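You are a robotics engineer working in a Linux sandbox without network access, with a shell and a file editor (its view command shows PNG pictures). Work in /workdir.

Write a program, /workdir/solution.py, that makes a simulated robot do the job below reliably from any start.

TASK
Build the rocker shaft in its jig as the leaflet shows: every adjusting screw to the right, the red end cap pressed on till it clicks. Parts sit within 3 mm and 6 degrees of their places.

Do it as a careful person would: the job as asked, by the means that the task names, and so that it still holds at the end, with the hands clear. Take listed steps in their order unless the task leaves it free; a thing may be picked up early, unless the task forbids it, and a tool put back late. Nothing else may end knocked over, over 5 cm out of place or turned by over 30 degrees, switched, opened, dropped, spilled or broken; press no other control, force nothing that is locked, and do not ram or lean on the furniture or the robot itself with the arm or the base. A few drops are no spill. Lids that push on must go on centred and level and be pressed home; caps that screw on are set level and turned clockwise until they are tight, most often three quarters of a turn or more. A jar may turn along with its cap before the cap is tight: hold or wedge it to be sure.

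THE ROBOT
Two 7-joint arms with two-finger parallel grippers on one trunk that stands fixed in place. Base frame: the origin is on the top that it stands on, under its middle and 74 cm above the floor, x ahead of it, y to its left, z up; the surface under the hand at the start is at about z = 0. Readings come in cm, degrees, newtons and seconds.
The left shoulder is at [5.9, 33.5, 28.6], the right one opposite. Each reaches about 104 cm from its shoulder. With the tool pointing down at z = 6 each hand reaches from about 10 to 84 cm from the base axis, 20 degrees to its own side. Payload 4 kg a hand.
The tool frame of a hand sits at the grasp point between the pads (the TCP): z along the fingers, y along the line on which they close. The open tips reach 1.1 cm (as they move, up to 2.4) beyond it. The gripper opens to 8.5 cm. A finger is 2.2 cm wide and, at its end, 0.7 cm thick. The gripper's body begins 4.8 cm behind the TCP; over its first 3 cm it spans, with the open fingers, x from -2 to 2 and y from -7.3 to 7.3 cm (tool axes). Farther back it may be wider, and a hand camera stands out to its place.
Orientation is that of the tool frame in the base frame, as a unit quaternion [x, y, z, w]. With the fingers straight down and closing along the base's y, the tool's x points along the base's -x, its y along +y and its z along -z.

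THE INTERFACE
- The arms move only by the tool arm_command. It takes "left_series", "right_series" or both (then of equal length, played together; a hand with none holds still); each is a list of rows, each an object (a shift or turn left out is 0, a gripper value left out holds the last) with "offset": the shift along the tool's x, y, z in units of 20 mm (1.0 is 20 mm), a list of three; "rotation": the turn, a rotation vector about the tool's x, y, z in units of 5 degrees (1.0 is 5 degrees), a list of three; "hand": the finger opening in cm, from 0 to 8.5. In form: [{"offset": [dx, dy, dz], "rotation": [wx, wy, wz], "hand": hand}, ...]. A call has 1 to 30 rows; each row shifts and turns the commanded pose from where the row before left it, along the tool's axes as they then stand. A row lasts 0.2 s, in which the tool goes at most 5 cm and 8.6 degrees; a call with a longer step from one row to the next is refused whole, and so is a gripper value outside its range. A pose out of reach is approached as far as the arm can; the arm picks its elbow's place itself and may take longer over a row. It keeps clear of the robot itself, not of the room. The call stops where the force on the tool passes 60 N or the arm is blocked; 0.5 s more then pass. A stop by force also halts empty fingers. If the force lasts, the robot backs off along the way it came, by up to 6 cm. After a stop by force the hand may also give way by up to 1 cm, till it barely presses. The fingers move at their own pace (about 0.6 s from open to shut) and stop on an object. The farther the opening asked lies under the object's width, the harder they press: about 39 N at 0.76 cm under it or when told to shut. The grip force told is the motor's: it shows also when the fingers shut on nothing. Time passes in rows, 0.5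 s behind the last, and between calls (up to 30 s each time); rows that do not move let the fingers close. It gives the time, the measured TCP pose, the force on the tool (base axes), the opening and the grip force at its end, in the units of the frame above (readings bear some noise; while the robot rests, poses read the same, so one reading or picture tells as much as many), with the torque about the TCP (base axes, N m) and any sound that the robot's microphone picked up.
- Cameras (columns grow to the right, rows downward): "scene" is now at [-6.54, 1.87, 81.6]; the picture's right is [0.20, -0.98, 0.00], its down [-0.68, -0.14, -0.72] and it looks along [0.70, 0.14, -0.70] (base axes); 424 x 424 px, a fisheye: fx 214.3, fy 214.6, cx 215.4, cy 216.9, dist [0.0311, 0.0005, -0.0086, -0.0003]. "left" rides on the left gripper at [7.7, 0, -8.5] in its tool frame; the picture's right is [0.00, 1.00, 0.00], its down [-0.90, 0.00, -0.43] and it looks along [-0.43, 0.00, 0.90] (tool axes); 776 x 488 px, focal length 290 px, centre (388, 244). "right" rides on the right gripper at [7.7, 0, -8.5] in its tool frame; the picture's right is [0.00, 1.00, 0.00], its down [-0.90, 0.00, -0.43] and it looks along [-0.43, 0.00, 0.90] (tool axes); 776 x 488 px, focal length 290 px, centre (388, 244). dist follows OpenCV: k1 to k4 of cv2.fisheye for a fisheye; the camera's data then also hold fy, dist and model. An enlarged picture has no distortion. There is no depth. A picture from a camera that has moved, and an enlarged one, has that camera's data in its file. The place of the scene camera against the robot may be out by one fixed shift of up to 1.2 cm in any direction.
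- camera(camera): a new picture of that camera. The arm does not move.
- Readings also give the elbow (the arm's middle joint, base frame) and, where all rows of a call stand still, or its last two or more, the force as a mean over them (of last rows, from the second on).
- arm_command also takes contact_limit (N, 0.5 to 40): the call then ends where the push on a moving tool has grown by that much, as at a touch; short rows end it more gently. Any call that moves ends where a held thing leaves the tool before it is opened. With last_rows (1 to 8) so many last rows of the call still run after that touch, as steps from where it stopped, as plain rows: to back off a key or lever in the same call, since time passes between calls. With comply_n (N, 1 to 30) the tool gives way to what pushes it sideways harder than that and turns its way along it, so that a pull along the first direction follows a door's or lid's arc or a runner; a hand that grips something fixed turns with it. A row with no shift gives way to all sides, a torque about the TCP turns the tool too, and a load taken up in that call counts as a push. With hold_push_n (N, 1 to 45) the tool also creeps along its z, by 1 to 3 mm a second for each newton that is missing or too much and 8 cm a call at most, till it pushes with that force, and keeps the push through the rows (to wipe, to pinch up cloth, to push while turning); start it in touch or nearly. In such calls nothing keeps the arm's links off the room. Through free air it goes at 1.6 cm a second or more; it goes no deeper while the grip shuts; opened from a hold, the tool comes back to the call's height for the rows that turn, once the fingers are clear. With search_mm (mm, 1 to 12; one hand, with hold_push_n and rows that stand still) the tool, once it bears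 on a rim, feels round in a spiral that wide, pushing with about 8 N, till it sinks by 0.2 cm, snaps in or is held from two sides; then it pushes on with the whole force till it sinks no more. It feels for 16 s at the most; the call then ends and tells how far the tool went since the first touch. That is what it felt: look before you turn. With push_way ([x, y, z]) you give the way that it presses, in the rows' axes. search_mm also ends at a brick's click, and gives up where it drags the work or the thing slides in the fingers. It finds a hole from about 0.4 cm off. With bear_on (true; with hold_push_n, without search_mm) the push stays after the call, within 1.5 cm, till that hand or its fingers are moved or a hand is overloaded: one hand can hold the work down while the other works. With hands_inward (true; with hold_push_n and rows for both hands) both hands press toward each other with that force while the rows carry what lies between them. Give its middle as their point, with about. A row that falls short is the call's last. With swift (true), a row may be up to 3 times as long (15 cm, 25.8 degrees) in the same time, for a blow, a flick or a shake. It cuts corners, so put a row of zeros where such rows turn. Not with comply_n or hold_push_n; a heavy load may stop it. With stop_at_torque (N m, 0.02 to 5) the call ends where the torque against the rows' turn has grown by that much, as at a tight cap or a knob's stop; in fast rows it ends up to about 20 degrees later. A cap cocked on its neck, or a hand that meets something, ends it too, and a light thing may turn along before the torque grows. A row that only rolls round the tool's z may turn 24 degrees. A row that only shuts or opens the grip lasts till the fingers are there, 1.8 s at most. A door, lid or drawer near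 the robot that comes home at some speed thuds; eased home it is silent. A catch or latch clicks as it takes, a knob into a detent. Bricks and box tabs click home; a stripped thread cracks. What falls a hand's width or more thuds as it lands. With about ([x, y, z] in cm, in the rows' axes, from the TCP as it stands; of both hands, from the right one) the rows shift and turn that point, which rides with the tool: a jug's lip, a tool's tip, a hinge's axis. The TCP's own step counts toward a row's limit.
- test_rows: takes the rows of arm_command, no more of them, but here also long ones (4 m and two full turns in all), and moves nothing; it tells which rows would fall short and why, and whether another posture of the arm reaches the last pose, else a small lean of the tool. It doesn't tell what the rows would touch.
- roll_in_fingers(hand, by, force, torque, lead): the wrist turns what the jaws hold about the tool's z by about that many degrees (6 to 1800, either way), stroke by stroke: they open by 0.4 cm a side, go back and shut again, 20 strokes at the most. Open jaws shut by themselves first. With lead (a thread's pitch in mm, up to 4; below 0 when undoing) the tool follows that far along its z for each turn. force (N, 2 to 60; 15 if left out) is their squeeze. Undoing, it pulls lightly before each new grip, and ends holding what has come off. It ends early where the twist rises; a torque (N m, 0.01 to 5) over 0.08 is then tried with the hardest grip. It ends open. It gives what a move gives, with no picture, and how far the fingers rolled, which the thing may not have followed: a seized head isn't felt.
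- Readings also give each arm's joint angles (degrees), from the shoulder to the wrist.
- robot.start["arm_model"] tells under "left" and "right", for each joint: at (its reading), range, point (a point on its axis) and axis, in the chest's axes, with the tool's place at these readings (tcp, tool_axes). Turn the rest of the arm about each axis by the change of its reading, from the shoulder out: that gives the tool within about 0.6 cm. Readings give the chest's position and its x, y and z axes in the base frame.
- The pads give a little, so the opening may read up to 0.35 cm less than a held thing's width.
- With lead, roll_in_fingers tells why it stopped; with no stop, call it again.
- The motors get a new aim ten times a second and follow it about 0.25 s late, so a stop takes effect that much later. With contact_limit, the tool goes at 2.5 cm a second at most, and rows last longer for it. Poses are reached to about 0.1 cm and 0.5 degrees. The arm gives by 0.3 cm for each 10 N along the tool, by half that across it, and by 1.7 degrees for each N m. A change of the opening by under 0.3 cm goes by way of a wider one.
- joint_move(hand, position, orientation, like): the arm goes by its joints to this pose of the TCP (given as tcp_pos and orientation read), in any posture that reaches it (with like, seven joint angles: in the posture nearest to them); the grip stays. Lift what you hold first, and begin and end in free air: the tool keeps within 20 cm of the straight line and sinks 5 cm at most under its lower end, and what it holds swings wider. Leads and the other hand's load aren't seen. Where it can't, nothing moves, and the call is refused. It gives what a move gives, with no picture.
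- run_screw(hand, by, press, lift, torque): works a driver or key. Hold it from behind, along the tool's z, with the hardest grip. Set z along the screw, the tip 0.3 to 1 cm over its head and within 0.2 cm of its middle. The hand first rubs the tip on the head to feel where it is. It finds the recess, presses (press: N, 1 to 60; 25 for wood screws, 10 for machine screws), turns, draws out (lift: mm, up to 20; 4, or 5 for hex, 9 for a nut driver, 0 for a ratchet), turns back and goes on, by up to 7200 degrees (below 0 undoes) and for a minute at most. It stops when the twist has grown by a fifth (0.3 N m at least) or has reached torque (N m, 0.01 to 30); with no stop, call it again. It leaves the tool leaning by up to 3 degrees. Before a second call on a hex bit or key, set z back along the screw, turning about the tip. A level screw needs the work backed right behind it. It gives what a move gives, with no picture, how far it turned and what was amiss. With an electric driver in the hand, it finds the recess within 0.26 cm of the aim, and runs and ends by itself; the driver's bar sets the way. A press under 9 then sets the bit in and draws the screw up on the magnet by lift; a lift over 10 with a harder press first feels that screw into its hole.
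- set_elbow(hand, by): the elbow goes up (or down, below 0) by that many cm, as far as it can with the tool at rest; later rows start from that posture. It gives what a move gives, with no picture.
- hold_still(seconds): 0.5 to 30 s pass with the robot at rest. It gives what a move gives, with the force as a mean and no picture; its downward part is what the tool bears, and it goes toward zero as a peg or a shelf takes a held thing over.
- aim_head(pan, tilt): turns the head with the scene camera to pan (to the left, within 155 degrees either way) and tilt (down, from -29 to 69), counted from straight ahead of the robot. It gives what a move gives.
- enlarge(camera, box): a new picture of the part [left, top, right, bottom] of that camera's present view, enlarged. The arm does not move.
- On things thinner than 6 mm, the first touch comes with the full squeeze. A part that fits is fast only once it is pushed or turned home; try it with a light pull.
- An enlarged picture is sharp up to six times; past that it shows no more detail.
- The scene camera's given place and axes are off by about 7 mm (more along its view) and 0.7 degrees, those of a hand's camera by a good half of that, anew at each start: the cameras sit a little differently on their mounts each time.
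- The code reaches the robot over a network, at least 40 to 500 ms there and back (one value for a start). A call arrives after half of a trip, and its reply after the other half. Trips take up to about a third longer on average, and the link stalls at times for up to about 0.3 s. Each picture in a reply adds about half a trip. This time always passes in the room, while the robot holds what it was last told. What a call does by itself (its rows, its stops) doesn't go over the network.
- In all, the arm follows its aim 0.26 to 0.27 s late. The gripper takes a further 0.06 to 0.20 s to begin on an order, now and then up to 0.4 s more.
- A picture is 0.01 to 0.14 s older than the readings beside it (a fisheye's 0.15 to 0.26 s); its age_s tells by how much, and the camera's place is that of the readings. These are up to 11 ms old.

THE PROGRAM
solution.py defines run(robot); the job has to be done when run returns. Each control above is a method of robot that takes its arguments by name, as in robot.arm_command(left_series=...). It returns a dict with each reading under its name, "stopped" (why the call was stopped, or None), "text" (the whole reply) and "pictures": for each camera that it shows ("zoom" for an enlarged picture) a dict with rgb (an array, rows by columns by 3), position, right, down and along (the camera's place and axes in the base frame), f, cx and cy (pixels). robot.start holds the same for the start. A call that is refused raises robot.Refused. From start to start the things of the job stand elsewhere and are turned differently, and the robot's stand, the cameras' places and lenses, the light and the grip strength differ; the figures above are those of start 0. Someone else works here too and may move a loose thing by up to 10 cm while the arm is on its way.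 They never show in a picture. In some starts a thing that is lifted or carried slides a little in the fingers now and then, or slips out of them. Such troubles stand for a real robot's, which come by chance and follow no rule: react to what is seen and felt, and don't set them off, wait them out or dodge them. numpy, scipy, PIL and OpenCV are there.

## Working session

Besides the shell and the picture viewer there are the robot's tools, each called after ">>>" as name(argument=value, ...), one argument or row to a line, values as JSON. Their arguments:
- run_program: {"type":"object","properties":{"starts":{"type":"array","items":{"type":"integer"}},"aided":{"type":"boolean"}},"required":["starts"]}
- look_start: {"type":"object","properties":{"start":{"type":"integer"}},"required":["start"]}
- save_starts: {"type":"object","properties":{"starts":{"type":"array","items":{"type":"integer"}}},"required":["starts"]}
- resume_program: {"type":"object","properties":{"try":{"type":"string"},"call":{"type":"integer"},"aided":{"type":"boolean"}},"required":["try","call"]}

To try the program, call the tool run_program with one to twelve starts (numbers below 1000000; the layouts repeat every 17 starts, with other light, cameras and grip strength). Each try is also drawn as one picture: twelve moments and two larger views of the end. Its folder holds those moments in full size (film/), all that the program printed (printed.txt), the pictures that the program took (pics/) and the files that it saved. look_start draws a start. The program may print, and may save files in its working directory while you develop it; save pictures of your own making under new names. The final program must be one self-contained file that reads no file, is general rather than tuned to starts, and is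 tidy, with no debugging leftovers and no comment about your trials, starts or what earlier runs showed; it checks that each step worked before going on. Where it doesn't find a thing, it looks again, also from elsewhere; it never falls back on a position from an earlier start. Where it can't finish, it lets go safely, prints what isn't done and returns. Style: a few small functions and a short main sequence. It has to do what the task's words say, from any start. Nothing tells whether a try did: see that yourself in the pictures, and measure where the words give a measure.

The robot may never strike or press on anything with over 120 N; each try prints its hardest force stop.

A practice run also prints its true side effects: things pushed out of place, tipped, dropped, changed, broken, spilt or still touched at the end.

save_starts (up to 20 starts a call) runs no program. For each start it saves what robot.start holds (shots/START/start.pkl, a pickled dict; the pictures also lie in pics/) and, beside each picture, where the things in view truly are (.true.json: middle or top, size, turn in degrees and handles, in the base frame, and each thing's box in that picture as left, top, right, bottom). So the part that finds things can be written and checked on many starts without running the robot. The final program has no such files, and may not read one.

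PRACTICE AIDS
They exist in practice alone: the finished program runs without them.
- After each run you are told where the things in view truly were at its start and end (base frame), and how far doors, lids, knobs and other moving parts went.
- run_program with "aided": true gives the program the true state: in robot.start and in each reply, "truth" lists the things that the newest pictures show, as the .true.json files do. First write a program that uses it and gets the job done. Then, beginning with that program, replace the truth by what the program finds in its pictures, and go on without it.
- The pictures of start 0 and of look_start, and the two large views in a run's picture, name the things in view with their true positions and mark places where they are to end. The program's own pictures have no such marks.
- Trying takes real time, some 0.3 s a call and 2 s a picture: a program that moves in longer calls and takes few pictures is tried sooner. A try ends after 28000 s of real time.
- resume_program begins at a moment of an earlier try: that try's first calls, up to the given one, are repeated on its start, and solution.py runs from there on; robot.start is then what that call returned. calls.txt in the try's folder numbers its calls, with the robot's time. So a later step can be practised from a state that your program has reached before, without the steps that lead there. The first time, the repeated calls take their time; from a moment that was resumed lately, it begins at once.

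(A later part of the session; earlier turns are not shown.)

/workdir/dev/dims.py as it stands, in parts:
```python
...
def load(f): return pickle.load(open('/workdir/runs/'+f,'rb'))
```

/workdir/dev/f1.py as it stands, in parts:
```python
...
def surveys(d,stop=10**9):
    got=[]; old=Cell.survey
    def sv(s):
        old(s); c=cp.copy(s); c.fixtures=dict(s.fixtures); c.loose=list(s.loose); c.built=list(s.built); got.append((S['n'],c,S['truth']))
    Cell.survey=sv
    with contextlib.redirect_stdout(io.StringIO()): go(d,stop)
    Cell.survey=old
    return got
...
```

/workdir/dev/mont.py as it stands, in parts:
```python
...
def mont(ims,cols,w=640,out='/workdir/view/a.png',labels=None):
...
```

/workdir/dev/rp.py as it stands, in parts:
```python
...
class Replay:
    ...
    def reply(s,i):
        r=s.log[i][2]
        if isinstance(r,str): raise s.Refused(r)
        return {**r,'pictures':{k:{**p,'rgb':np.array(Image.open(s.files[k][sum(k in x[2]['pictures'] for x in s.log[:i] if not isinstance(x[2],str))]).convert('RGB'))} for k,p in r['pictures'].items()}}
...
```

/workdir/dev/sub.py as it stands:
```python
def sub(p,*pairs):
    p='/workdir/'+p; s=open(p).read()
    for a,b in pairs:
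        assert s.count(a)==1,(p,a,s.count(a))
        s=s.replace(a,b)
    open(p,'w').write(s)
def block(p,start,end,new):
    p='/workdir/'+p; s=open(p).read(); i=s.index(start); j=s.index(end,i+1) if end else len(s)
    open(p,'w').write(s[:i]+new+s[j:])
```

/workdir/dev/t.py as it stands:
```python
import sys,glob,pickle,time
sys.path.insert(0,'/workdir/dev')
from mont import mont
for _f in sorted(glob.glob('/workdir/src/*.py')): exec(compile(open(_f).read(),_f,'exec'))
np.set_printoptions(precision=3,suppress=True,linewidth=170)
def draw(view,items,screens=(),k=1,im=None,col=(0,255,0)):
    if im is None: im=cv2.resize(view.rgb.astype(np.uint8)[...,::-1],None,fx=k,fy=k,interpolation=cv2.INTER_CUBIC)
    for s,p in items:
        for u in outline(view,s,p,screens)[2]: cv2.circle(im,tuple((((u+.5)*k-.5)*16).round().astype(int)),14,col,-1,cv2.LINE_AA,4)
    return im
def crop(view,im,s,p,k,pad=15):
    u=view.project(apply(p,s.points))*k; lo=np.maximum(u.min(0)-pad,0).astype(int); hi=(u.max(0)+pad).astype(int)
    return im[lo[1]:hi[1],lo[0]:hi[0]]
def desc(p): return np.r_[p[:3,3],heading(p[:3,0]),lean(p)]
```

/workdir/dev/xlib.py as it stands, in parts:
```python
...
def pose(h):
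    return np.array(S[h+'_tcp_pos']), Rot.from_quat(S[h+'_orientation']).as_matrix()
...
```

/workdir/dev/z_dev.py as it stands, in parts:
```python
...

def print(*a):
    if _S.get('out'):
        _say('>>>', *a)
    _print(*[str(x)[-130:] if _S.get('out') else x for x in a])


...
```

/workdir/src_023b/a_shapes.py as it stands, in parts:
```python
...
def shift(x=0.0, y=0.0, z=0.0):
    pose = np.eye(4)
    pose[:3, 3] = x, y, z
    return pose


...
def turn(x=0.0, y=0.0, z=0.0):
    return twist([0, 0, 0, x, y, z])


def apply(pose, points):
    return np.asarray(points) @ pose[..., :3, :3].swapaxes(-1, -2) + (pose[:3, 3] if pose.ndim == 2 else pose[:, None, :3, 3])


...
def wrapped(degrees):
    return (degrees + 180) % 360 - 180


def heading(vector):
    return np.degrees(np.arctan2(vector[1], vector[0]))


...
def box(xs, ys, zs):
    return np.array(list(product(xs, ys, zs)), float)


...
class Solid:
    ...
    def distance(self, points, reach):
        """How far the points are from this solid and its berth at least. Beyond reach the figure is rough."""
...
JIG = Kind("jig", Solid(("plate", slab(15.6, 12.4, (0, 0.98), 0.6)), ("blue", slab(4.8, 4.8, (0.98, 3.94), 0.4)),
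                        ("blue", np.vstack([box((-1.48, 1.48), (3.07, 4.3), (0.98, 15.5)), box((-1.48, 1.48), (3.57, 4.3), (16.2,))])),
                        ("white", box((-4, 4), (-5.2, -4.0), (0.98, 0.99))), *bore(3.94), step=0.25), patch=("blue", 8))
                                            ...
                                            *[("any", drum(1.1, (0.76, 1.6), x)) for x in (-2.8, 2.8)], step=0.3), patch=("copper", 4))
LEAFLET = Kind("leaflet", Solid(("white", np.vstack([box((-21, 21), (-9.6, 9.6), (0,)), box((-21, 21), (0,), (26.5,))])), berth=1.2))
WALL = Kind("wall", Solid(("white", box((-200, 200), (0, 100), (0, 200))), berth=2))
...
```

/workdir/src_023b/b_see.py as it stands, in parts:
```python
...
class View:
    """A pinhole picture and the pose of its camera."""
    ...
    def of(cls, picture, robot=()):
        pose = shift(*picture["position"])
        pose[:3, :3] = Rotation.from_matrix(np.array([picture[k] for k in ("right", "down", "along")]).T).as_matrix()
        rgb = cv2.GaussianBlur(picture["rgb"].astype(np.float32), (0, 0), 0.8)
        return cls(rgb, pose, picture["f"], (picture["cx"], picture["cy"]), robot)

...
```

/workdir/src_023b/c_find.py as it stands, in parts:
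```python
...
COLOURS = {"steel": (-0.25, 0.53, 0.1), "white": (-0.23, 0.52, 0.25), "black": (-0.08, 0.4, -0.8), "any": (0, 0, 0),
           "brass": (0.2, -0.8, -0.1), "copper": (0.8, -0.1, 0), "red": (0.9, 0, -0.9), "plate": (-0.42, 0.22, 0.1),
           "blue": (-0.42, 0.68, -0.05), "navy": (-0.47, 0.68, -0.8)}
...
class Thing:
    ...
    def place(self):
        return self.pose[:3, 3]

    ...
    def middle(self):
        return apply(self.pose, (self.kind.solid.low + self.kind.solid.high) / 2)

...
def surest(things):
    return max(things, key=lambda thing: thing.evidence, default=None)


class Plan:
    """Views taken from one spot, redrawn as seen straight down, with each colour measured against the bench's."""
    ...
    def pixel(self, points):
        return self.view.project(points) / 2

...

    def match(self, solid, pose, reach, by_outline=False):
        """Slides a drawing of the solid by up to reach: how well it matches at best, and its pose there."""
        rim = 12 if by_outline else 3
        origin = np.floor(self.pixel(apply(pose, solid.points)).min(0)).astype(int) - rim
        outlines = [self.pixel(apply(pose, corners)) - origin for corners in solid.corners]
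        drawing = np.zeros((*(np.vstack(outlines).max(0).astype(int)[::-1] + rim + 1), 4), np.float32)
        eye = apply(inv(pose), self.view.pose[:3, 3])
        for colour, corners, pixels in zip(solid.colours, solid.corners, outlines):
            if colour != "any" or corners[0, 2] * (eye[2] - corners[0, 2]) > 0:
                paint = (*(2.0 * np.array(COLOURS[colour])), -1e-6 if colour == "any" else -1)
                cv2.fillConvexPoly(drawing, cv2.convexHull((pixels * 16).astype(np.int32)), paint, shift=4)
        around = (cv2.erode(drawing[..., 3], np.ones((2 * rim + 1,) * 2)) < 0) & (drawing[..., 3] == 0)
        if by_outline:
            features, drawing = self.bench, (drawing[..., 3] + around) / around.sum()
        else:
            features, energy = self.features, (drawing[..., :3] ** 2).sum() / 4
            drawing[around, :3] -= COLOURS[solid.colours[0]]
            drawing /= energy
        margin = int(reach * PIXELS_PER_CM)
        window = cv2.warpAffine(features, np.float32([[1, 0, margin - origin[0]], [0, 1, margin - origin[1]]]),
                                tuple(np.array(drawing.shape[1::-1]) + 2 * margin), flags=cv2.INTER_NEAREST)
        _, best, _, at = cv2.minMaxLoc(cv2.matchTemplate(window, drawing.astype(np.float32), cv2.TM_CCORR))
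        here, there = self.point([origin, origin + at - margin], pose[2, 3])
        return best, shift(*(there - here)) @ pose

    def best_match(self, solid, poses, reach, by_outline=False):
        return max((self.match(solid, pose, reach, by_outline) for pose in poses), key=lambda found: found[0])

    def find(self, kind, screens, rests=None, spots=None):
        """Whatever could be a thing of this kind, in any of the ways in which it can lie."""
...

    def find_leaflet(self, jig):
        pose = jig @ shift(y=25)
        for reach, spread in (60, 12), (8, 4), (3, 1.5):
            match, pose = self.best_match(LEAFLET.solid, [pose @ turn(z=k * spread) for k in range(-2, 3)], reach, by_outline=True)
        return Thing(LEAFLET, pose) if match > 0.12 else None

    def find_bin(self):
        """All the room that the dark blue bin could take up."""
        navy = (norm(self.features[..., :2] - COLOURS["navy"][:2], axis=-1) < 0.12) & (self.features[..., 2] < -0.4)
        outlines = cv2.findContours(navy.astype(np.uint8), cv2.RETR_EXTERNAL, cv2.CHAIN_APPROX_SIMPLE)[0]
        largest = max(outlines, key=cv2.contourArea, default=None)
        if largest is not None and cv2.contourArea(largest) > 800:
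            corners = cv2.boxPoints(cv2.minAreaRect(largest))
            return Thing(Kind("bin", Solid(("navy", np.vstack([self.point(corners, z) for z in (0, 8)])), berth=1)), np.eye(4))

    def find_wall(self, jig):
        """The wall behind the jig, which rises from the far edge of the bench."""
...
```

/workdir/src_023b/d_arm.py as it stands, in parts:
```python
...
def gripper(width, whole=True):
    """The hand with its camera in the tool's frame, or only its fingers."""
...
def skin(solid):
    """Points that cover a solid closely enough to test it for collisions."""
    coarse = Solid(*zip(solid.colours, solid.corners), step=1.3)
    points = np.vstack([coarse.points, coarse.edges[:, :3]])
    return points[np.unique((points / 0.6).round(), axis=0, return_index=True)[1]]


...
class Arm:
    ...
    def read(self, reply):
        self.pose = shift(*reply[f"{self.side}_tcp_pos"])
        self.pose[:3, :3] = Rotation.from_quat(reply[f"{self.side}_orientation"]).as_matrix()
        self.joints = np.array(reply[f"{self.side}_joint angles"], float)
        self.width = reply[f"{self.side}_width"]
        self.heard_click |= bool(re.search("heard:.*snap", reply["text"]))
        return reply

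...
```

```bash
cd /workdir && grep -n "" runs/024_start84/dev.txt | tail -85 | head -50| cut -c1-240
```

```text
72:[245 518s] arm_command STOP stopped in row 3 (right hand): the force on the tool changed by as much as was asked; the commanded pose now l 
73:[245 518s] >>> Setback: the fingers met something at the inlet rocker.
74:[255 529s] survey ['jig', 'wall', 'leaflet', 'bin', 'shaft holder', 'washer holder'] ped[31 20  1] inl[41 15  1] end[ 38 -17   1] was[ 47 -14   2] exh[ 23 -46   1] (6.4)
75:[255 529s] choose_job l cost 2.0 lean 0>0 w2.55 z6 q[ 27  25   0 112   0  43 119] (0.3)
76:[258 546s] examine inlet rocker [  40.67   14.91    0.8  -145.62  180.  ] c0.55 TRUE [41.2, 15.2, 0.8] -145.0 180 (1.0)
77:[258 546s] choose_job None (0.1)
78:[258 546s] choose_job l cost 11.5 lean 33>43 w7.6 z6 q[37 53  0 70 10 88 15] SETDOWN1 to [ 35. -30.   2. 124. 104.] (1.4)
79:[261 556s] examine inlet rocker [  40.66   14.91    0.8  -145.64  180.  ] c0.59 TRUE [41.2, 15.2, 0.8] -145.0 180 (1.0)
80:[261 556s] choose_job l cost 11.5 lean 33>43 w7.6 z6 q[37 53 -1 70 10 88 15] SETDOWN1 to [ 35. -30.   2. 124. 104.] (0.4)
81:[266 563s] arm_command STOP stopped in row 3 (left hand): the force on the tool changed by as much as was asked; the commanded pose now li 
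82:[266 563s] >>> Setback: the fingers met something at the inlet rocker.
83:[275 570s] survey ['jig', 'wall', 'leaflet', 'bin', 'shaft holder', 'washer holder'] ped[31 20  1] inl[41 15  1] end[ 38 -17   1] was[ 47 -14   2] exh[ 23 -46   1] (6.0)
84:[275 570s] choose_job l cost 2.0 lean 0>0 w2.55 z6 q[ 27  25   0 112   0  43 118] (0.3)
85:[278 587s] examine inlet rocker [  40.66   14.92    0.8  -145.65  180.  ] c0.56 TRUE [41.2, 15.2, 0.8] -145.0 180 (0.9)
86:[278 587s] choose_job None (0.1)
87:[278 587s] choose_job r cost 11.5 lean 33>43 w7.6 z6 q[ 33  49   3  80 -41  60 -63] SETDOWN1 to [ 37. -33.   2. 169. 104.] (1.5)
88:[283 604s] examine inlet rocker [  40.69   14.89    0.8  -145.45  180.  ] c0.59 TRUE [41.2, 15.2, 0.8] -145.0 180 (0.9)
89:[283 604s] choose_job r cost 11.5 lean 33>43 w7.6 z6 q[ 32  49   1  80 -40  60 -64] SETDOWN1 to [ 37. -33.   2. 170. 104.] (0.4)
90:[289 612s] arm_command STOP stopped in row 3 (right hand): the force on the tool changed by as much as was asked; the commanded pose now l 
91:[289 612s] >>> Setback: the fingers met something at the inlet rocker.
92:[299 622s] survey ['jig', 'wall', 'leaflet', 'bin', 'shaft holder', 'washer holder'] ped[31 20  1] inl[41 15  1] end[ 38 -17   1] was[ 47 -14   2] exh[ 23 -46   1] (6.2)
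93:[299 622s] choose_job l cost 2.0 lean 0>0 w2.55 z6 q[ 27  25   0 112   0  43 119] (0.3)
94:[302 639s] examine inlet rocker [  40.7    14.9     0.8  -145.66  180.  ] c0.56 TRUE [41.2, 15.2, 0.8] -145.0 180 (1.0)
95:[302 639s] choose_job None (0.1)
96:[302 639s] choose_job l cost 12.0 lean 33>43 w7.6 z6 q[  52   56   31   71  -10   88 -148] SETDOWN1 to [ 35. -30.   2. 124. 104.] (1.4)
97:[307 660s] examine inlet rocker [  40.7    14.95    0.8  -145.64  180.  ] c0.51 TRUE [41.2, 15.2, 0.8] -145.0 180 (1.0)
98:[307 660s] choose_job l cost 11.4 lean 33>43 w7.6 z6 q[  52   56   32   71  -10   88 -147] SETDOWN1 to [ 35. -30.   2. 124. 104.] (0.4)
99:[312 666s] arm_command STOP stopped in row 3 (left hand): the force on the tool changed by as much as was asked; the commanded pose now li 
100:[312 666s] >>> Setback: the fingers met something at the inlet rocker.
101:[322 680s] survey ['jig', 'wall', 'leaflet', 'bin', 'shaft holder', 'washer holder'] ped[31 20  1] inl[41 15  1] end[ 38 -17   1] was[ 47 -14   2] exh[ 23 -46   1] (6.2)
102:[322 680s] choose_job l cost 2.0 lean 0>0 w2.55 z6 q[ 27  25   0 112   0  43 118] (0.3)
103:[325 698s] examine inlet rocker [  40.68   14.9     0.8  -145.61  180.  ] c0.56 TRUE [41.2, 15.2, 0.8] -145.0 180 (0.9)
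104:[325 698s] choose_job None (0.1)
105:[325 698s] choose_job r cost 14.2 lean 33>43 w7.6 z6 q[ 33  49   3  80 -41  60 117] SETDOWN1 to [ 37. -33.   2. 169. 104.] (1.4)
106:[330 716s] examine inlet rocker [  40.66   14.97    0.8  -145.52  180.  ] c0.51 TRUE [41.2, 15.2, 0.8] -145.0 180 (0.9)
107:[330 716s] choose_job r cost 14.2 lean 33>43 w7.6 z6 q[ 33  49   2  80 -40  60 116] SETDOWN1 to [ 37. -33.   2. 169. 104.] (0.4)
108:[335 723s] arm_command STOP stopped in row 3 (right hand): the force on the tool changed by as much as was asked; the commanded pose now l 
109:[335 723s] >>> Setback: the fingers met something at the inlet rocker.
110:[345 734s] survey ['jig', 'wall', 'leaflet', 'bin', 'shaft holder', 'washer holder'] ped[31 20  1] inl[41 15  1] end[ 38 -17   1] was[ 47 -14   2] exh[ 23 -46   1] (6.5)
111:[345 734s] choose_job l cost 1.9 lean 0>0 w2.55 z6 q[ 27  25   0 112   0  43 113] (0.3)
112:[348 751s] examine inlet rocker [  40.68   14.91    0.8  -145.66  180.  ] c0.55 TRUE [41.2, 15.2, 0.8] -145.0 180 (1.0)
113:[348 751s] choose_job None (0.1)
114:[348 751s] choose_job l cost 14.5 lean 33>43 w7.6 z6 q[37 53  0 70 10 88 15] SETDOWN1 to [ 35. -30.   2. 124. 104.] (1.4)
115:[351 761s] examine inlet rocker [  40.66   14.9     0.8  -145.66  180.  ] c0.59 TRUE [41.2, 15.2, 0.8] -145.0 180 (0.9)
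116:[351 761s] choose_job l cost 14.5 lean 33>43 w7.6 z6 q[37 53  0 70 10 88 15] SETDOWN1 to [ 35. -30.   2. 124. 104.] (0.4)
117:[356 768s] arm_command STOP stopped in row 3 (left hand): the force on the tool changed by as much as was asked; the commanded pose now li 
118:[356 768s] >>> Setback: the fingers met something at the inlet rocker.
119:[365 775s] survey ['jig', 'wall', 'leaflet', 'bin', 'shaft holder', 'washer holder'] ped[31 20  1] inl[41 15  1] end[ 38 -17   1] was[ 47 -14   2] exh[ 23 -46   1] (6.1)
120:[365 775s] choose_job l cost 2.0 lean 0>0 w2.55 z6 q[ 27  25   0 112   0  43 119] (0.3)
121:[368 792s] examine inlet rocker [  40.68   14.93    0.8  -145.64  180.  ] c0.56 TRUE [41.2, 15.2, 0.8] -145.0 180 (0.9)
```

```bash
cd /workdir && cat dev/calls.py; python3 dev/calls.py 024_start84 261 267 | cut -c1-250; sed -n 55,72p runs/024_start84/dev.txt | cut -c1-220; ls runs/024_start84/pics | sed -n 1,3p; ls runs/024_start84/pics | wc -l
```

```text
import pickle,sys,glob,numpy as np
from scipy.spatial.transform import Rotation as R
d=glob.glob(f'/workdir/runs/{sys.argv[1]}')[0]; L=pickle.load(open(d+'/log.pkl','rb'))
for i in range(int(sys.argv[2]),min(int(sys.argv[3])+1,len(L))):
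    n,kw,r=L[i]
    if isinstance(r,str): print(i,n,'REFUSED',r[:200]); continue
    h=kw.get('hand') or ('left' if 'left_series' in kw else 'right' if 'right_series' in kw else None)
    tr=r.get('truth') or []; tr=tr['things'] if isinstance(tr,dict) else tr
    t=[(x['centre'],x['yaw'],x['tilt']) for x in tr if len(sys.argv)>4 and sys.argv[4] in x['name']]
    if h and f'{h}_tcp_pos' in r:
        m=R.from_quat(r[f'{h}_orientation']).as_matrix()
        print(i,n[:5],h[0],len(kw.get(h+'_series',[])),kw.get('contact_limit',''),r['time_s'],r[f'{h}_tcp_pos'],'y%.1f l%.1f'%(np.degrees(np.arctan2(m[1,1],m[0,1])),np.degrees(np.arccos(-m[2,2]))),'F',r[f'{h}_force'],'w',r[f'{h}_width'],r[f'{h}_grasp_force'],(r['stopped'] or '')[:50],*t)
    else: print(i,n,r['text'][:150] if n=='test_rows' else '',*t)
261 enlarge 
262 test_rows every row is in reach
263 arm_c l 4  559.9 [42.33, 13.47, 4.91] y-145.5 l33.1 F [0.1, -0.4, -0.3] w 8.53 0.1 
264 enlarge 
265 arm_c l 1  561.6 [42.01, 13.84, 4.32] y-145.6 l33.1 F [-0.7, -0.8, 0.5] w 8.53 0.1 
266 arm_c l 7 6 563.0 [41.76, 13.98, 4.08] y-145.9 l32.9 F [0.3, 0.4, 0.4] w 8.53 0.1 stopped in row 3 (left hand): the force on the too
267 arm_c l 4  564.5 [41.75, 13.97, 4.08] y-145.9 l32.9 F [0.0, -0.3, 0.5] w 8.53 0.1 
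[202 410s] on_shaft NO inlet rocker [ 26.14 -10.6   12.83  -1.48   0.05] c0.27 TRUE [25.8, -10.3, 5.5] -46.0 0 dz -0.07 dyaw 43.6 each [0.35, 0.2] (1.9)
[202 410s] choose_job r cost 1.6 lean 0>0 w2.55 z9 q[ 95  31   0 101   0  48  71] (0.6)
[208 431s] examine inlet rocker [  1.96  11.84   0.8  -14.01   0.  ] c0.56 TRUE [1.5, 11.9, 0.8] -14.0 0 (1.0)
[208 431s] choose_job r cost 1.6 lean 0>0 w2.55 z9 q[ 96  31   2 101  -1  48  72] (0.2)
[214 439s] take w2.52 (0.3)
[216 446s] arm_command STOP None ['heard: thud']
[217 447s] DROPPED at [25.48 -3.32 22.52] 16 22
[217 447s] >>> Setback: the inlet rocker slipped out.
[228 459s] survey ['jig', 'wall', 'leaflet', 'bin', 'shaft holder', 'washer holder'] ped[31 20  1] inl[41 15  1] end[ 38 -17   1] was[ 47 -14   2] exh[ 23 -46   1] (6.2)
[231 475s] agreement shaft 0.54 13.0 (0.0)
[231 475s] on_shaft NO inlet rocker [ 26.11 -10.59  12.84  15.05   0.23] c0.27 TRUE [25.8, -10.3, 5.5] -46.0 0 dz -0.06 dyaw 60.2 each [0.33, 0.2] (1.8)
[231 475s] choose_job l cost 1.9 lean 0>0 w2.55 z6 q[ 27  25   0 112   0  43 118] (0.3)
[235 492s] examine inlet rocker [  40.69   14.92    0.8  -145.58  180.  ] c0.56 TRUE [41.2, 15.2, 0.8] -145.0 180 (0.9)
[235 492s] choose_job None (0.1)
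[235 492s] choose_job r cost 11.2 lean 33>43 w7.6 z6 q[ 33  49   3  80 -41  60 117] SETDOWN1 to [ 37. -33.   2. 169. 104.] (1.3)
[240 511s] examine inlet rocker [  40.66   14.98    0.8  -145.47  180.  ] c0.52 TRUE [41.2, 15.2, 0.8] -145.0 180 (1.0)
[240 511s] choose_job r cost 11.2 lean 33>43 w7.6 z6 q[ 33  49   3  80 -41  61 117] SETDOWN1 to [ 37. -33.   2. 170. 104.] (0.4)
[245 518s] arm_command STOP stopped in row 3 (right hand): the force on the tool changed by as much as was asked; the commanded pose now l 
000_left.json
000_left.png
000_right.json
316
```

```bash
cd /workdir && cat dev/f1.py dev/f2.py dev/mont.py dev/sub.py
```

```text
"""dump the cell at every survey of a run"""
from rp import *
import io,contextlib,copy as cp
def surveys(d,stop=10**9):
    got=[]; old=Cell.survey
    def sv(s):
        old(s); c=cp.copy(s); c.fixtures=dict(s.fixtures); c.loose=list(s.loose); c.built=list(s.built); got.append((S['n'],c,S['truth']))
    Cell.survey=sv
    with contextlib.redirect_stdout(io.StringIO()): go(d,stop)
    Cell.survey=old
    return got
def tiles(d,n):
    r=Replay(d); return [View.of(r.reply(i)['pictures']['zoom']) for i in range(n-5,n+1)]
if __name__=='__main__':
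    ims=[]
    for d,n in ('023_start70',76),('023_start74',62):
        for v in tiles(d,n)[1::3]: ims.append(v.rgb[...,::-1].astype(np.uint8))
    r=Replay('023_start70'); ims+=[r.reply(i)['pictures']['zoom']['rgb'][...,::-1] for i in (53,54)]
    mont(ims,3,480)
from f1 import *
def hand_view(d,i,c):
    r=Replay(d); rep=r.reply(i); side=r.log[i][1]['camera']; a=[a for a in c.arms if a.side==side][0]
    j=i
    while f'{side}_tcp_pos' not in r.log[j][2]: j-=1
    a.read(r.log[j][2]); return View.of(rep['pictures']['zoom'],[(gripper(round(a.width,1),whole=False),a.pose)]).on(a.mount)
def show(fs): return [(desc(t.pose)[:3].round(1).tolist(),round(heading(t.pose[:3,2])),round(lean(t.pose)),round(float(t.clarity),2),round(float(t.evidence),1)) for t in sorted(fs,key=lambda t:-t.evidence)[:3]]
def at(d,n0,n):
    """the cell after the survey that ends at call n"""
    c=surveys(d,n0)[-1][1]; c.first_plan=c.plan; c.robot._r.i=n-6; c.robot._r.stop=10**9; return c
if __name__=='__main__':
  ims=[]
  for d,n0,n in ('023_start70',40,76),('023_start74',39,62):
    c=at(d,n0,n); t0=time.time(); c.survey(); print(d,time.time()-t0,[(x['centre'],x['tilt']) for x in S['truth'] if x['name']=='rocker shaft'])
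    sh=[t for t in c.loose if t.kind is SHAFT]; print(' head',show(sh)); ims.append(np.clip(c.plan.since(c.first_plan).features[...,[1,2,0]]*128+128,0,255).astype(np.uint8))
    L=Replay(d).log
    for i in [i for i in range(n+1,min(len(L),100)) if L[i][0]=='enlarge' and L[i][1]['camera']!='scene'][:2]:
        v=hand_view(d,i,c); t0=time.time(); f=fallen_shaft(c,sh[0],v)
        print(' ',i,v.pose[:3,3].round(),show(f),round(time.time()-t0)); ims.append(draw(v,[t.body for t in [surest(f)] if t]))
  mont(ims,3,450)
import cv2,numpy as np,glob,sys
def mont(ims,cols,w=640,out='/workdir/view/a.png',labels=None):
    h=int(w*ims[0].shape[0]/ims[0].shape[1])
    t=[]
    for i,im in enumerate(ims):
        s=min(w/im.shape[1],h/im.shape[0]); r=cv2.resize(im,None,fx=s,fy=s,interpolation=cv2.INTER_AREA if s<1 else cv2.INTER_CUBIC)[:h,:w]
        c=np.zeros((h,w,3),np.uint8); c[:r.shape[0],:r.shape[1]]=r
        cv2.putText(c,str(labels[i]) if labels else str(i),(4,18),0,.55,(0,255,255),1,cv2.LINE_AA); t.append(c)
    while len(t)%cols: t.append(np.zeros_like(t[0]))
    cv2.imwrite(out,np.vstack([np.hstack(t[i:i+cols]) for i in range(0,len(t),cols)]))
if __name__=='__main__':
    f=[x for a in sys.argv[3:] for x in sorted(glob.glob(a))]
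    mont([cv2.imread(x) for x in f],int(sys.argv[1]),int(sys.argv[2]),labels=[x.split('/')[-1][:-4] for x in f])
def sub(p,*pairs):
    p='/workdir/'+p; s=open(p).read()
    for a,b in pairs:
        assert s.count(a)==1,(p,a,s.count(a))
        s=s.replace(a,b)
    open(p,'w').write(s)
def block(p,start,end,new):
    p='/workdir/'+p; s=open(p).read(); i=s.index(start); j=s.index(end,i+1) if end else len(s)
    open(p,'w').write(s[:i]+new+s[j:])
```

```bash
cd /workdir/dev && cat > pic.py <<'E'
"""pic.py RUN cols width call call ... : the pictures of these calls"""
import sys,glob,pickle,cv2
from mont import mont
d=glob.glob(f'/workdir/runs/{sys.argv[1]}')[0]; L=pickle.load(open(d+'/log.pkl','rb'))
files={k:sorted(glob.glob(f'{d}/pics/*_{k}.png')) for k in ('zoom','scene','left','right')}
ims=[];lab=[]
for a in sys.argv[4:]:
    i=int(a.rstrip('slrz')); ks=[k for k in L[i][2]['pictures'] if a[-1].isdigit() or k[0]==a[-1]]
    k=ks[-1]; ims.append(cv2.imread(files[k][sum(k in x[2]['pictures'] for x in L[:i] if not isinstance(x[2],str))])); lab.append(a)
mont(ims,int(sys.argv[2]),int(sys.argv[3]),labels=lab)
E
python3 - <<'E'
import pickle
L=pickle.load(open('/workdir/runs/024_start84/log.pkl','rb'))
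for i in range(261,268): print(i,L[i][0],list(L[i][2]['pictures']))
print(L[266][2]['text'][:600])
E
python3 pic.py 024_start84 2 600 261 264
```

```text
261 enlarge ['zoom']
262 test_rows []
263 arm_command []
264 enlarge ['zoom']
265 arm_command []
266 arm_command []
267 arm_command []
time_s: 563.0
left_tcp_pos: [41.76, 13.98, 4.08]
left_orientation: [0.848, -0.449, -0.249, -0.135]
left_force: [0.3, 0.4, 0.4]
left_moment: [-0.02, 0.02, 0.0]
left_width: 8.53
left_grasp_force: 0.1
left_joint angles: [35.8, 54.7, -0.4, 82.1, 11.5, 74.9, 13.4]
left_elbow: [34.34, 13.36, 52.68]
right_tcp_pos: [19.54, -56.36, 45.99]
right_orientation: [0.866, -0.5, 0.002, -0.001]
right_force: [0.8, -0.3, -0.1]
right_moment: [-0.02, 0.02, -0.04]
right_width: 8.54
right_grasp_force: 0.0
right_joint angles: [-57.5, -5.3, 2.5, 83.4, 0.1, 101.7, 0.0]
right_elbow: [3.51, -29.92, 70.46]
left joints allo
```

View /workdir/view/a.png

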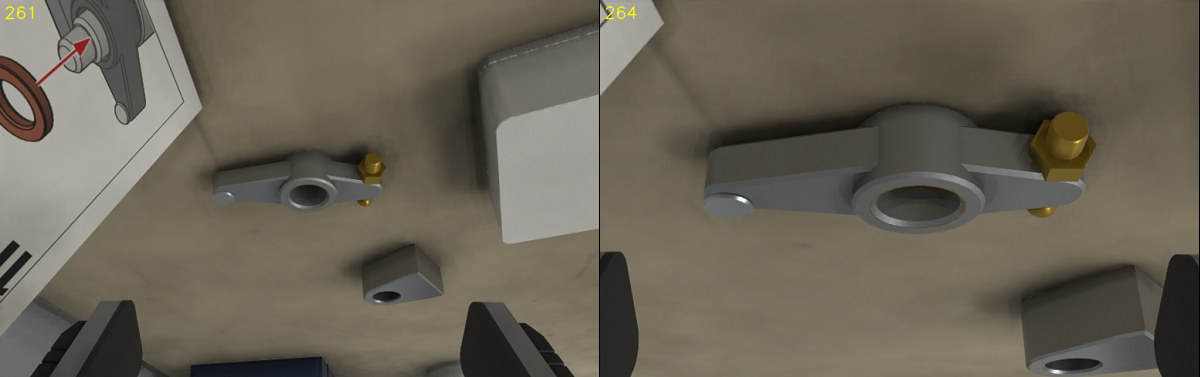

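```bash
cd /workdir/dev && cat > g1.py <<'E'
from f2 import *
d='024_start84'
c=surveys(d,45)[-1][1]
for n,f in c.fixtures.items(): print(n,desc(f.pose))
L=Replay(d).log
a=c.arms[0]; a.read(L[266][2]); print(a.pose)
for back in (0,0.5,1,2.3):
    P=a.pose@shift(z=back); pts=apply(P,skin(gripper(8.5)))
    for n,f in c.fixtures.items():
        dd=f.kind.solid.distance(apply(inv(f.pose),pts),10)+f.kind.solid.berth
        if dd.min()<6: print(back,n,dd.min().round(2),skin(gripper(8.5))[dd.argmin()],pts[dd.argmin()])
print(L[266][2]['text'][600:])
print([ (x['name'],x['centre'],x['size'],x['yaw']) for x in L[0][2]['truth'] if 'holder' in x['name'] or 'leaf' in x['name']])
E
OMP_NUM_THREADS=1 python3 g1.py
```

```text
jig [ 26.12 -10.63   0.   -45.12   0.  ]
wall [ 63.09  26.93   0.   -45.08   0.  ]
leaflet [ 59.24  40.21  -0.   -45.12   0.  ]
bin [0. 0. 0. 0. 0.]
shaft holder [33.82  5.58  0.   56.78  0.  ]
washer holder [ 44.55 -12.77   0.   151.98   0.  ]
[[ 0.47 -0.83 -0.3  41.76]
 [-0.69 -0.56  0.45 13.98]
 [-0.54 -0.01 -0.84  4.08]
 [ 0.    0.    0.    1.  ]]
0 shaft holder 1.73 [ 0.8   5.65 -1.32] [37.86  9.66  4.73]
0.5 shaft holder 1.53 [ 0.8   5.65 -1.32] [37.71  9.88  4.31]
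1 shaft holder 1.64 [ 0.8   5.65 -1.32] [37.56 10.11  3.89]
2.3 shaft holder 0.8 [ 1.5   6.25 -2.92] [37.48  9.15  3.76]
w a turn about the tool's z of: [200.0, -250.0]
chest position: [-0.0, 0.0, 28.57]
chest axes: [[1.0, 0.0, 0.0], [0.0, 1.0, 0.0], [0.0, 0.0, 1.0]]
head pan, tilt: [0.1, 68.7]
stopped in row 3 (left hand): the force on the tool changed by as much as was asked; the commanded pose now lies on the row's line, as far along as the tool got
[('leaflet', [65.2, -4.4, 13.3], [42.0, 19.3, 26.5], -31.0), ('washer holder', [44.1, -12.5, 1.1], [9.2, 4.8, 2.1], -28.0), ('shaft holder', [33.7, 5.6, 1.5], [8.4, 8.4, 3.0], -33.0)]
```

```bash
cd /workdir/dev && cat > lf.py <<'E'
"""caches the second survey's tiles of each run; evaluates fixtures"""
from rp import *
import os
def get(d):
    f=f'/workdir/cases/sv_{os.path.basename(d)}.pkl'
    r=Replay(os.path.basename(d)); L=r.log
    runs=[i for i in range(6,len(L)) if all(L[j][0]=='enlarge' and L[j][1]['camera']=='scene' for j in range(i-5,i+1)) and (i+1==len(L) or L[i+1][1].get('camera')!='scene')]
    out=[]
    for n in runs[:2]:
        out.append([View.of(r.reply(i)['pictures']['zoom']) for i in range(n-5,n+1)])
    tr={}
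    for x in L[:n+1]:
        if not isinstance(x[2],str):
            for t in x[2].get('truth') or []: tr[t['name']]=t
    return out,tr
def runs():
    seen={}
    for d in sorted(glob.glob('/workdir/runs/*/log.pkl')):
        d=os.path.dirname(d); seen[d.split('start')[1]]=d
    return sorted(seen.values(),key=lambda d:int(d.split('start')[1])%17)
if __name__=='__main__':
  for d in runs():
    try: S_,tr=get(d)
    except Exception as e: print(d,'ERR',e); continue
    s=f"{d[14:]} L{int(d.split('start')[1])%17} true {tr['leaflet']['centre'][:2]} {tr['leaflet']['yaw']} " if 'leaflet' in tr else d
    for tiles in S_:
        p=Plan(tiles,(-25,-75),(90,70)); j=surest(p.find(JIG,[])); l=p.find_leaflet(j.pose)
        s+=f" | {desc(l.pose)[[0,1,3]].round()} d{norm(l.place[:2]-tr['leaflet']['centre'][:2]):.0f}" if l and 'leaflet' in tr else ' | none'
    s+=f"  in jig {apply(inv(j.pose),tr['leaflet']['centre']).round()[:2]} {wrapped(tr['leaflet']['yaw']-heading(j.pose[:3,0])):.0f}" if 'leaflet' in tr else ''
    print(s,flush=True)
E
OMP_NUM_THREADS=1 timeout 560 python3 lf.py
```

```text
Traceback (most recent call last):
  File "/workdir/dev/lf.py", line 30, in <module>
    print(s,flush=True)
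    ~~~~~^^^^^^^^^^^^^^
TypeError: print() got an unexpected keyword argument 'flush'
```

```bash
cd /workdir/dev && sed -i 's/^def print(\*a):/def print(*a, flush=False):/; s/    _print(\*\[str(x)\[-130:\] if _S.get(.out.) else x for x in a\])/    _print(*[str(x)[-130:] if _S.get("out") else x for x in a], flush=True)/' z_dev.py && grep -n -A4 "^def print" z_dev.py && OMP_NUM_THREADS=1 timeout 560 python3 lf.py
```

```text
23:def print(*a, flush=False):
24-    if _S.get('out'):
25-        _say('>>>', *a)
26-    _print(*[str(x)[-130:] if _S.get("out") else x for x in a], flush=True)
27-
019_start0 L0 true [55.4, -19.6] -89.0  | [ 90.  22. -90.] d54 | [ 90.  23. -90.] d55  in jig [24. 25.] 1
019_start17 L0 true [55.4, -19.6] -89.0  | [ 55. -21. -89.] d1 | [ 90.  24. -90.] d56  in jig [22. 25.] 1
018_start35 L1 true [61.7, -26.7] -99.0  | [ 63. -26. -99.] d2 | [ 63. -26. -99.] d2  in jig [22. 29.] -10
020_start52 L1 true [61.7, -26.7] -99.0  | [  65.  -28. -100.] d3 | [  65.  -28. -100.] d3  in jig [21. 29.] -9
023_start69 L1 true [61.7, -26.7] -99.0  | [  61.  -25. -100.] d2 | [  61.  -25. -100.] d2  in jig [21. 31.] -9
019_start36 L2 true [61.7, -28.3] -100.0  | [ 92.  19. -89.] d56 | [ 92.  19. -89.] d56  in jig [32. 30.] -11
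024_start70 L2 true [61.7, -28.3] -100.0  | [  62.  -30. -101.] d2 | [ 91.  15. -90.] d52  in jig [31. 31.] -10
020_start54 L3 true [51.6, -15.9] -85.0  | [ 84.  34. -90.] d59 | [ 84.  33. -90.] d59  in jig [27. 27.] 5
019_start4 L4 true [65.8, -13.6] -31.0  | [ 64. -13. -30.] d2 | [ 64. -13. -30.] d2  in jig [27. 32.] 13
022_start72 L4 true [65.8, -13.6] -31.0  | [ 65. -14. -31.] d1 | [ 65. -14. -31.] d1  in jig [25. 32.] 14
021_start56 L5 true [75.3, -12.5] -34.0  | [ 72.  28. -44.] d41 | [ 72.  28. -44.] d41  in jig [28. 33.] 10
022_start73 L5 true [75.3, -12.5] -34.0  | [ 76. -14. -33.] d2 | [ 77. -14. -33.] d2  in jig [25. 33.] 11
017_start6 L6 true [61.3, -23.9] -92.0  | [ 63. -24. -92.] d2 | [ 92.  18. -90.] d52  in jig [24. 29.] -2
020_start57 L6 true [61.3, -23.9] -92.0  | [ 94.  21. -90.] d56 | [ 64. -23. -93.] d3  in jig [24. 28.] -2
024_start74 L6 true [61.3, -24.0] -92.0  | [ 63. -25. -93.] d2 | [ 63. -25. -93.] d3  in jig [22. 29.] -2
020_start58 L7 true [65.9, -20.9] -96.0  | [ 67. -20. -96.] d2 | [ 67. -20. -96.] d2  in jig [16. 34.] -7
020_start59 L8 true [64.3, -26.7] -86.0  | [ 92.  14. -90.] d49 | [ 92.  15. -90.] d50  in jig [25. 33.] 4
020_start60 L9 true [65.1, -22.6] -88.0  | [ 90.  23. -89.] d53 | [ 90.  23. -89.] d52  in jig [28. 33.] 1
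020_start61 L10 true [61.2, -22.7] -104.0  | [ 87.  21. -90.] d51 | [ 87.  21. -90.] d51  in jig [27. 32.] -14
021_start62 L11 true [62.0, -19.1] -92.0  | [ 62. -19. -92.] d0 | [ 62. -19. -92.] d0  in jig [23. 31.] -1
021_start63 L12 true [63.7, -17.1] -86.0  | [ 64. -17. -86.] d0 | [ 64. -17. -86.] d0  in jig [21. 33.] 4
021_start64 L13 true [60.7, -27.2] -83.0  | [ 90.  16. -90.] d52 | [ 90.  16. -90.] d52  in jig [31. 30.] 7
021_start65 L14 true [61.5, -21.2] -86.0  | [ 63. -22. -86.] d2 | [ 63. -22. -86.] d2  in jig [15. 29.] 4
021_start66 L15 true [64.2, -23.4] -82.0  | [ 90.  18. -90.] d49 | [ 90.  17. -90.] d48  in jig [28. 33.] 8
022_start67 L16 true [65.2, -4.4] -31.0  | [ 66.  -6. -31.] d2 | [ 63.  35. -45.] d39  in jig [22. 33.] 14
024_start84 L16 true [65.2, -4.4] -31.0  | [ 65.  39. -45.] d44 | [ 65.  39. -45.] d44  in jig [24. 29.] 14
```

```bash
cd /workdir/dev && cat > lf2.py <<'E'
from lf import *
ims=[]
for d in ['019_start0','024_start70','021_start56','024_start84','020_start54','021_start66']:
    S_,tr=get('/workdir/runs/'+d); p=Plan(S_[1],(-25,-75),(90,70))
    t=tr['leaflet']; P=shift(*t['centre'][:2])@turn(z=t['yaw'])
    im=draw(p.view,[(LEAFLET.solid,P)]); ims.append(np.rot90(im).copy())
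mont(ims,3,520)
E
OMP_NUM_THREADS=1 python3 lf2.py
```

```text
(no output)
```

View /workdir/view/a.png

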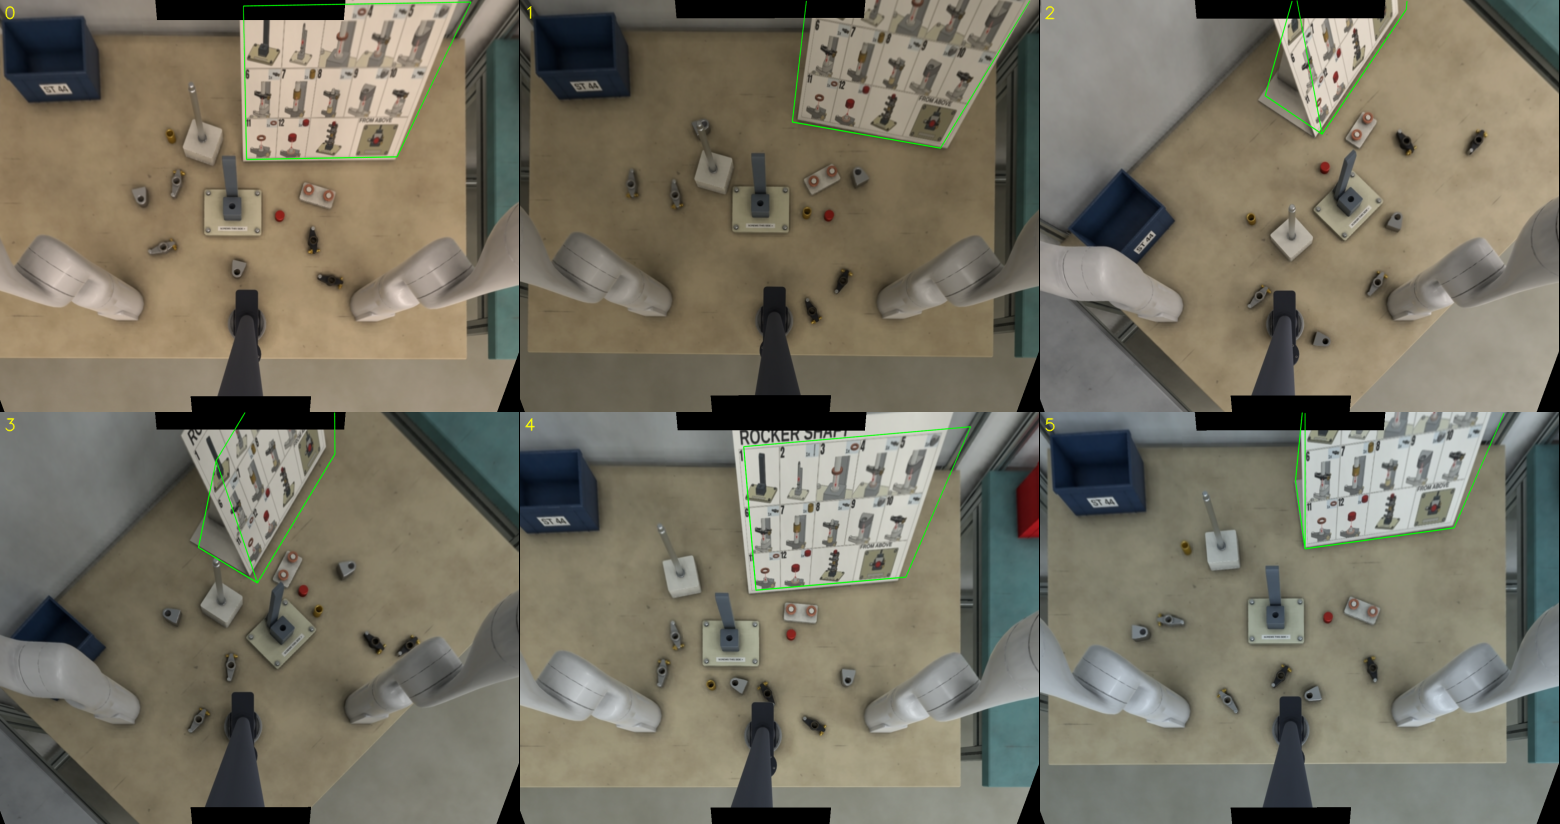

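```bash
cd /workdir/dev && python3 - <<'E'
from sub import *
block('src/c_find.py','    def find_leaflet','    def find_bin','''    def find_leaflet(self, jig):
        """The leaflet, which faces about the same way as the jig: there is bench all around its sheet's lower rim, and none within."""
        def bench_at(poses, gap):
            rim = np.vstack([box(range(-19, 20, 2), (0,), (-gap,)), box((-21 - gap, 21 + gap), (0,), range(1, 11))])
            pixels = self.pixel(apply(poses @ shift(y=-9.6) @ turn(x=-27), rim)).astype(np.float32)
            return cv2.remap(self.bench, pixels, None, cv2.INTER_LINEAR).mean(1)

        pose = jig @ shift(y=30)
        for gap, xs, ys, yaws in (2, range(-50, 51, 2), range(-20, 21, 2), range(-24, 25, 3)), (0.8, *[np.arange(-3, 3.1, 0.5)] * 3):
            poses = pose @ np.array([shift(x, y) for x in xs for y in ys])[:, None] @ np.array([turn(z=yaw) for yaw in yaws])
            poses = poses.reshape(-1, 4, 4)
            scores = bench_at(poses, gap) - bench_at(poses, -gap)
            pose = poses[scores.argmax()]
        return Thing(LEAFLET, pose) if scores.max() > 0.5 else None

''')
sub('src/c_find.py',
 ('def match(self, solid, pose, reach, by_outline=False):','def match(self, solid, pose, reach):'),
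 ('''        rim = 12 if by_outline else 3
''','''        rim = 3
'''),
 ('''        if by_outline:
            features, drawing = self.bench, (drawing[..., 3] + around) / around.sum()
        else:
            features, energy = self.features, (drawing[..., :3] ** 2).sum() / 4
            drawing[around, :3] -= COLOURS[solid.colours[0]]
            drawing /= energy
''','''        energy = (drawing[..., :3] ** 2).sum() / 4
        drawing[around, :3] -= COLOURS[solid.colours[0]]
        drawing /= energy
'''),
 ('cv2.warpAffine(features,','cv2.warpAffine(self.features,'),
 ('''    def best_match(self, solid, poses, reach, by_outline=False):
        return max((self.match(solid, pose, reach, by_outline) for pose in poses), key=lambda found: found[0])''','''    def best_match(self, solid, poses, reach):
        return max((self.match(solid, pose, reach) for pose in poses), key=lambda found: found[0])'''))
sub('src/a_shapes.py',('box((-21, 21), (0,), (26.5,))','box((-21, 21), (2.5, 4), (26.5,))'))
E
sed -i 's/        return Thing(LEAFLET, pose) if scores.max() > 0.5 else None/        return Thing(LEAFLET, pose, scores.max()) if scores.max() > 0.5 else None/' ../src/c_find.py
sed -i 's/ d{norm(l.place/ c{l.clarity:.2f} d{norm(l.place/; s/centre.\]\[:2\]):.0f}"/centre'"'"'][:2]):.1f}"/' lf.py; OMP_NUM_THREADS=1 timeout 560 python3 lf.py | cut -c1-130
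```

```text
019_start0 L0 true [55.4, -19.6] -89.0  | [ 54. -19. -90.] c1.00 d1.6 | [ 54. -19. -90.] c1.00 d1.6  in jig [24. 25.] 1
019_start17 L0 true [55.4, -19.6] -89.0  | [ 55. -21. -92.] c1.00 d1.4 | [ 55. -21. -92.] c1.00 d1.4  in jig [22. 25.] 1
018_start35 L1 true [61.7, -26.7] -99.0  | [ 63. -26. -99.] c1.00 d1.5 | [ 62. -25. -99.] c1.00 d1.4  in jig [22. 29.] -10
020_start52 L1 true [61.7, -26.7] -99.0  | [  64.  -27. -100.] c0.77 d2.0 | [  64.  -27. -100.] c0.78 d2.0  in jig [21. 29.] -9
023_start69 L1 true [61.7, -26.7] -99.0  | [  61.  -26. -100.] c1.00 d1.3 | [ 60. -26. -99.] c1.00 d1.8  in jig [21. 31.] -9
019_start36 L2 true [61.7, -28.3] -100.0  | [  63.  -28. -100.] c1.00 d0.9 | [  63.  -28. -100.] c1.00 d0.9  in jig [32. 30.] -11
024_start70 L2 true [61.7, -28.3] -100.0  | [  61.  -30. -101.] c1.00 d1.7 | [  61.  -30. -101.] c1.00 d1.7  in jig [31. 31.] -10
020_start54 L3 true [51.6, -15.9] -85.0  | [ 50. -14. -87.] c0.95 d2.6 | [ 50. -13. -84.] c1.00 d3.1  in jig [27. 27.] 5
019_start4 L4 true [65.8, -13.6] -31.0  | [ 64. -13. -31.] c0.76 d2.1 | [ 64. -13. -31.] c0.77 d2.1  in jig [27. 32.] 13
022_start72 L4 true [65.8, -13.6] -31.0  | [ 65. -14. -32.] c0.76 d1.2 | [ 65. -14. -32.] c0.76 d1.2  in jig [25. 32.] 14
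021_start56 L5 true [75.3, -12.5] -34.0  | [ 73. -10. -34.] c0.61 d3.6 | [ 73. -10. -34.] c0.62 d3.6  in jig [28. 33.] 10
022_start73 L5 true [75.3, -12.5] -34.0  | [ 75. -13. -34.] c0.57 d0.6 | [ 75. -13. -34.] c0.57 d0.6  in jig [25. 33.] 11
017_start6 L6 true [61.3, -23.9] -92.0  | [ 63. -24. -94.] c0.98 d1.3 | [ 62. -24. -92.] c0.99 d0.7  in jig [24. 29.] -2
020_start57 L6 true [61.3, -23.9] -92.0  | [ 64. -24. -94.] c0.99 d2.6 | [ 64. -24. -94.] c0.99 d2.6  in jig [24. 28.] -2
024_start74 L6 true [61.3, -24.0] -92.0  | [ 63. -25. -93.] c1.00 d1.9 | [ 63. -25. -93.] c1.00 d1.9  in jig [22. 29.] -2
020_start58 L7 true [65.9, -20.9] -96.0  | [ 67. -20. -96.] c1.00 d1.2 | [ 67. -20. -96.] c1.00 d1.2  in jig [16. 34.] -7
020_start59 L8 true [64.3, -26.7] -86.0  | [ 65. -27. -88.] c0.91 d1.0 | [ 65. -27. -88.] c0.91 d1.0  in jig [25. 33.] 4
020_start60 L9 true [65.1, -22.6] -88.0  | [ 66. -21. -89.] c0.99 d1.7 | [ 66. -21. -88.] c1.00 d1.8  in jig [28. 33.] 1
020_start61 L10 true [61.2, -22.7] -104.0  | [  59.  -22. -105.] c1.00 d2.4 | [  59.  -22. -105.] c1.00 d2.4  in jig [27. 32.] -14
021_start62 L11 true [62.0, -19.1] -92.0  | [ 62. -19. -94.] c1.00 d0.2 | [ 62. -19. -94.] c1.00 d0.2  in jig [23. 31.] -1
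021_start63 L12 true [63.7, -17.1] -86.0  | [ 63. -17. -88.] c1.00 d0.4 | [ 63. -17. -87.] c1.00 d0.4  in jig [21. 33.] 4
021_start64 L13 true [60.7, -27.2] -83.0  | [ 60. -27. -84.] c0.91 d0.5 | [ 60. -27. -84.] c0.91 d0.5  in jig [31. 30.] 7
021_start65 L14 true [61.5, -21.2] -86.0  | [ 63. -22. -88.] c1.00 d1.7 | [ 63. -22. -88.] c1.00 d1.7  in jig [15. 29.] 4
021_start66 L15 true [64.2, -23.4] -82.0  | [ 64. -22. -84.] c1.00 d0.9 | [ 64. -23. -84.] c1.00 d0.9  in jig [28. 33.] 8
022_start67 L16 true [65.2, -4.4] -31.0  | [ 64.  -6. -31.] c0.69 d1.8 | [ 64.  -6. -31.] c0.69 d1.8  in jig [22. 33.] 14
024_start84 L16 true [65.2, -4.4] -31.0  | [ 66.  -2. -31.] c0.64 d2.5 | [ 66.  -2. -31.] c0.66 d2.5  in jig [24. 29.] 14
```

```bash
cd /workdir/dev && sed -i 's/return Thing(LEAFLET, pose, scores.max()) if scores.max() > 0.5 else None/return Thing(LEAFLET, pose) if scores.max() > 0.35 else None/' ../src/c_find.py && cat > g2.py <<'E'
from f2 import *
for d in sys.argv[1:]:
    ss=surveys(d,45); n,c,tr=ss[-1]; print(d,n,'head_error',desc(c.head_error), 'jig',desc(c.jig))
    tr={}
    for x in Replay(d).log[:n+1]:
        if not isinstance(x[2],str):
            for t in x[2].get('truth') or []: tr[(t['name'],round(t['centre'][0]),round(t['centre'][1]))]=t
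    for t in [*c.fixtures.values(),*c.loose]:
        cand=[x for x in tr.values() if NAMES.get(x['name']) is t.kind or x['name']==t.kind.name]
        if cand:
            x=min(cand,key=lambda x:norm(t.middle-x['centre'])); print('  ',t.kind.name,t.middle.round(),(t.middle-x['centre'])[:2].round(1),end=';')
    print()
E
OMP_NUM_THREADS=1 python3 g2.py 024_start70 024_start74 024_start84; python3 pic.py 024_start74 2 600 516 530
```

```text
024_start70 40 head_error [-0.02  0.88 -0.07  0.65  0.28] jig [ 30.99   4.05   0.   -89.9    0.  ]Traceback (most recent call last):
  File "/workdir/dev/g2.py", line 11, in <module>
    x=min(cand,key=lambda x:norm(t.middle-x['centre'])); print('  ',t.kind.name,t.middle.round(),(t.middle-x['centre'])[:2].round(1),end=';')
                                                         ~~~~~^^^^^^^^^^^^^^^^^^^^^^^^^^^^^^^^^^^^^^^^^^^^^^^^^^^^^^^^^^^^^^^^^^^^^^^^^^^^^^^
TypeError: print() got an unexpected keyword argument 'end'
```

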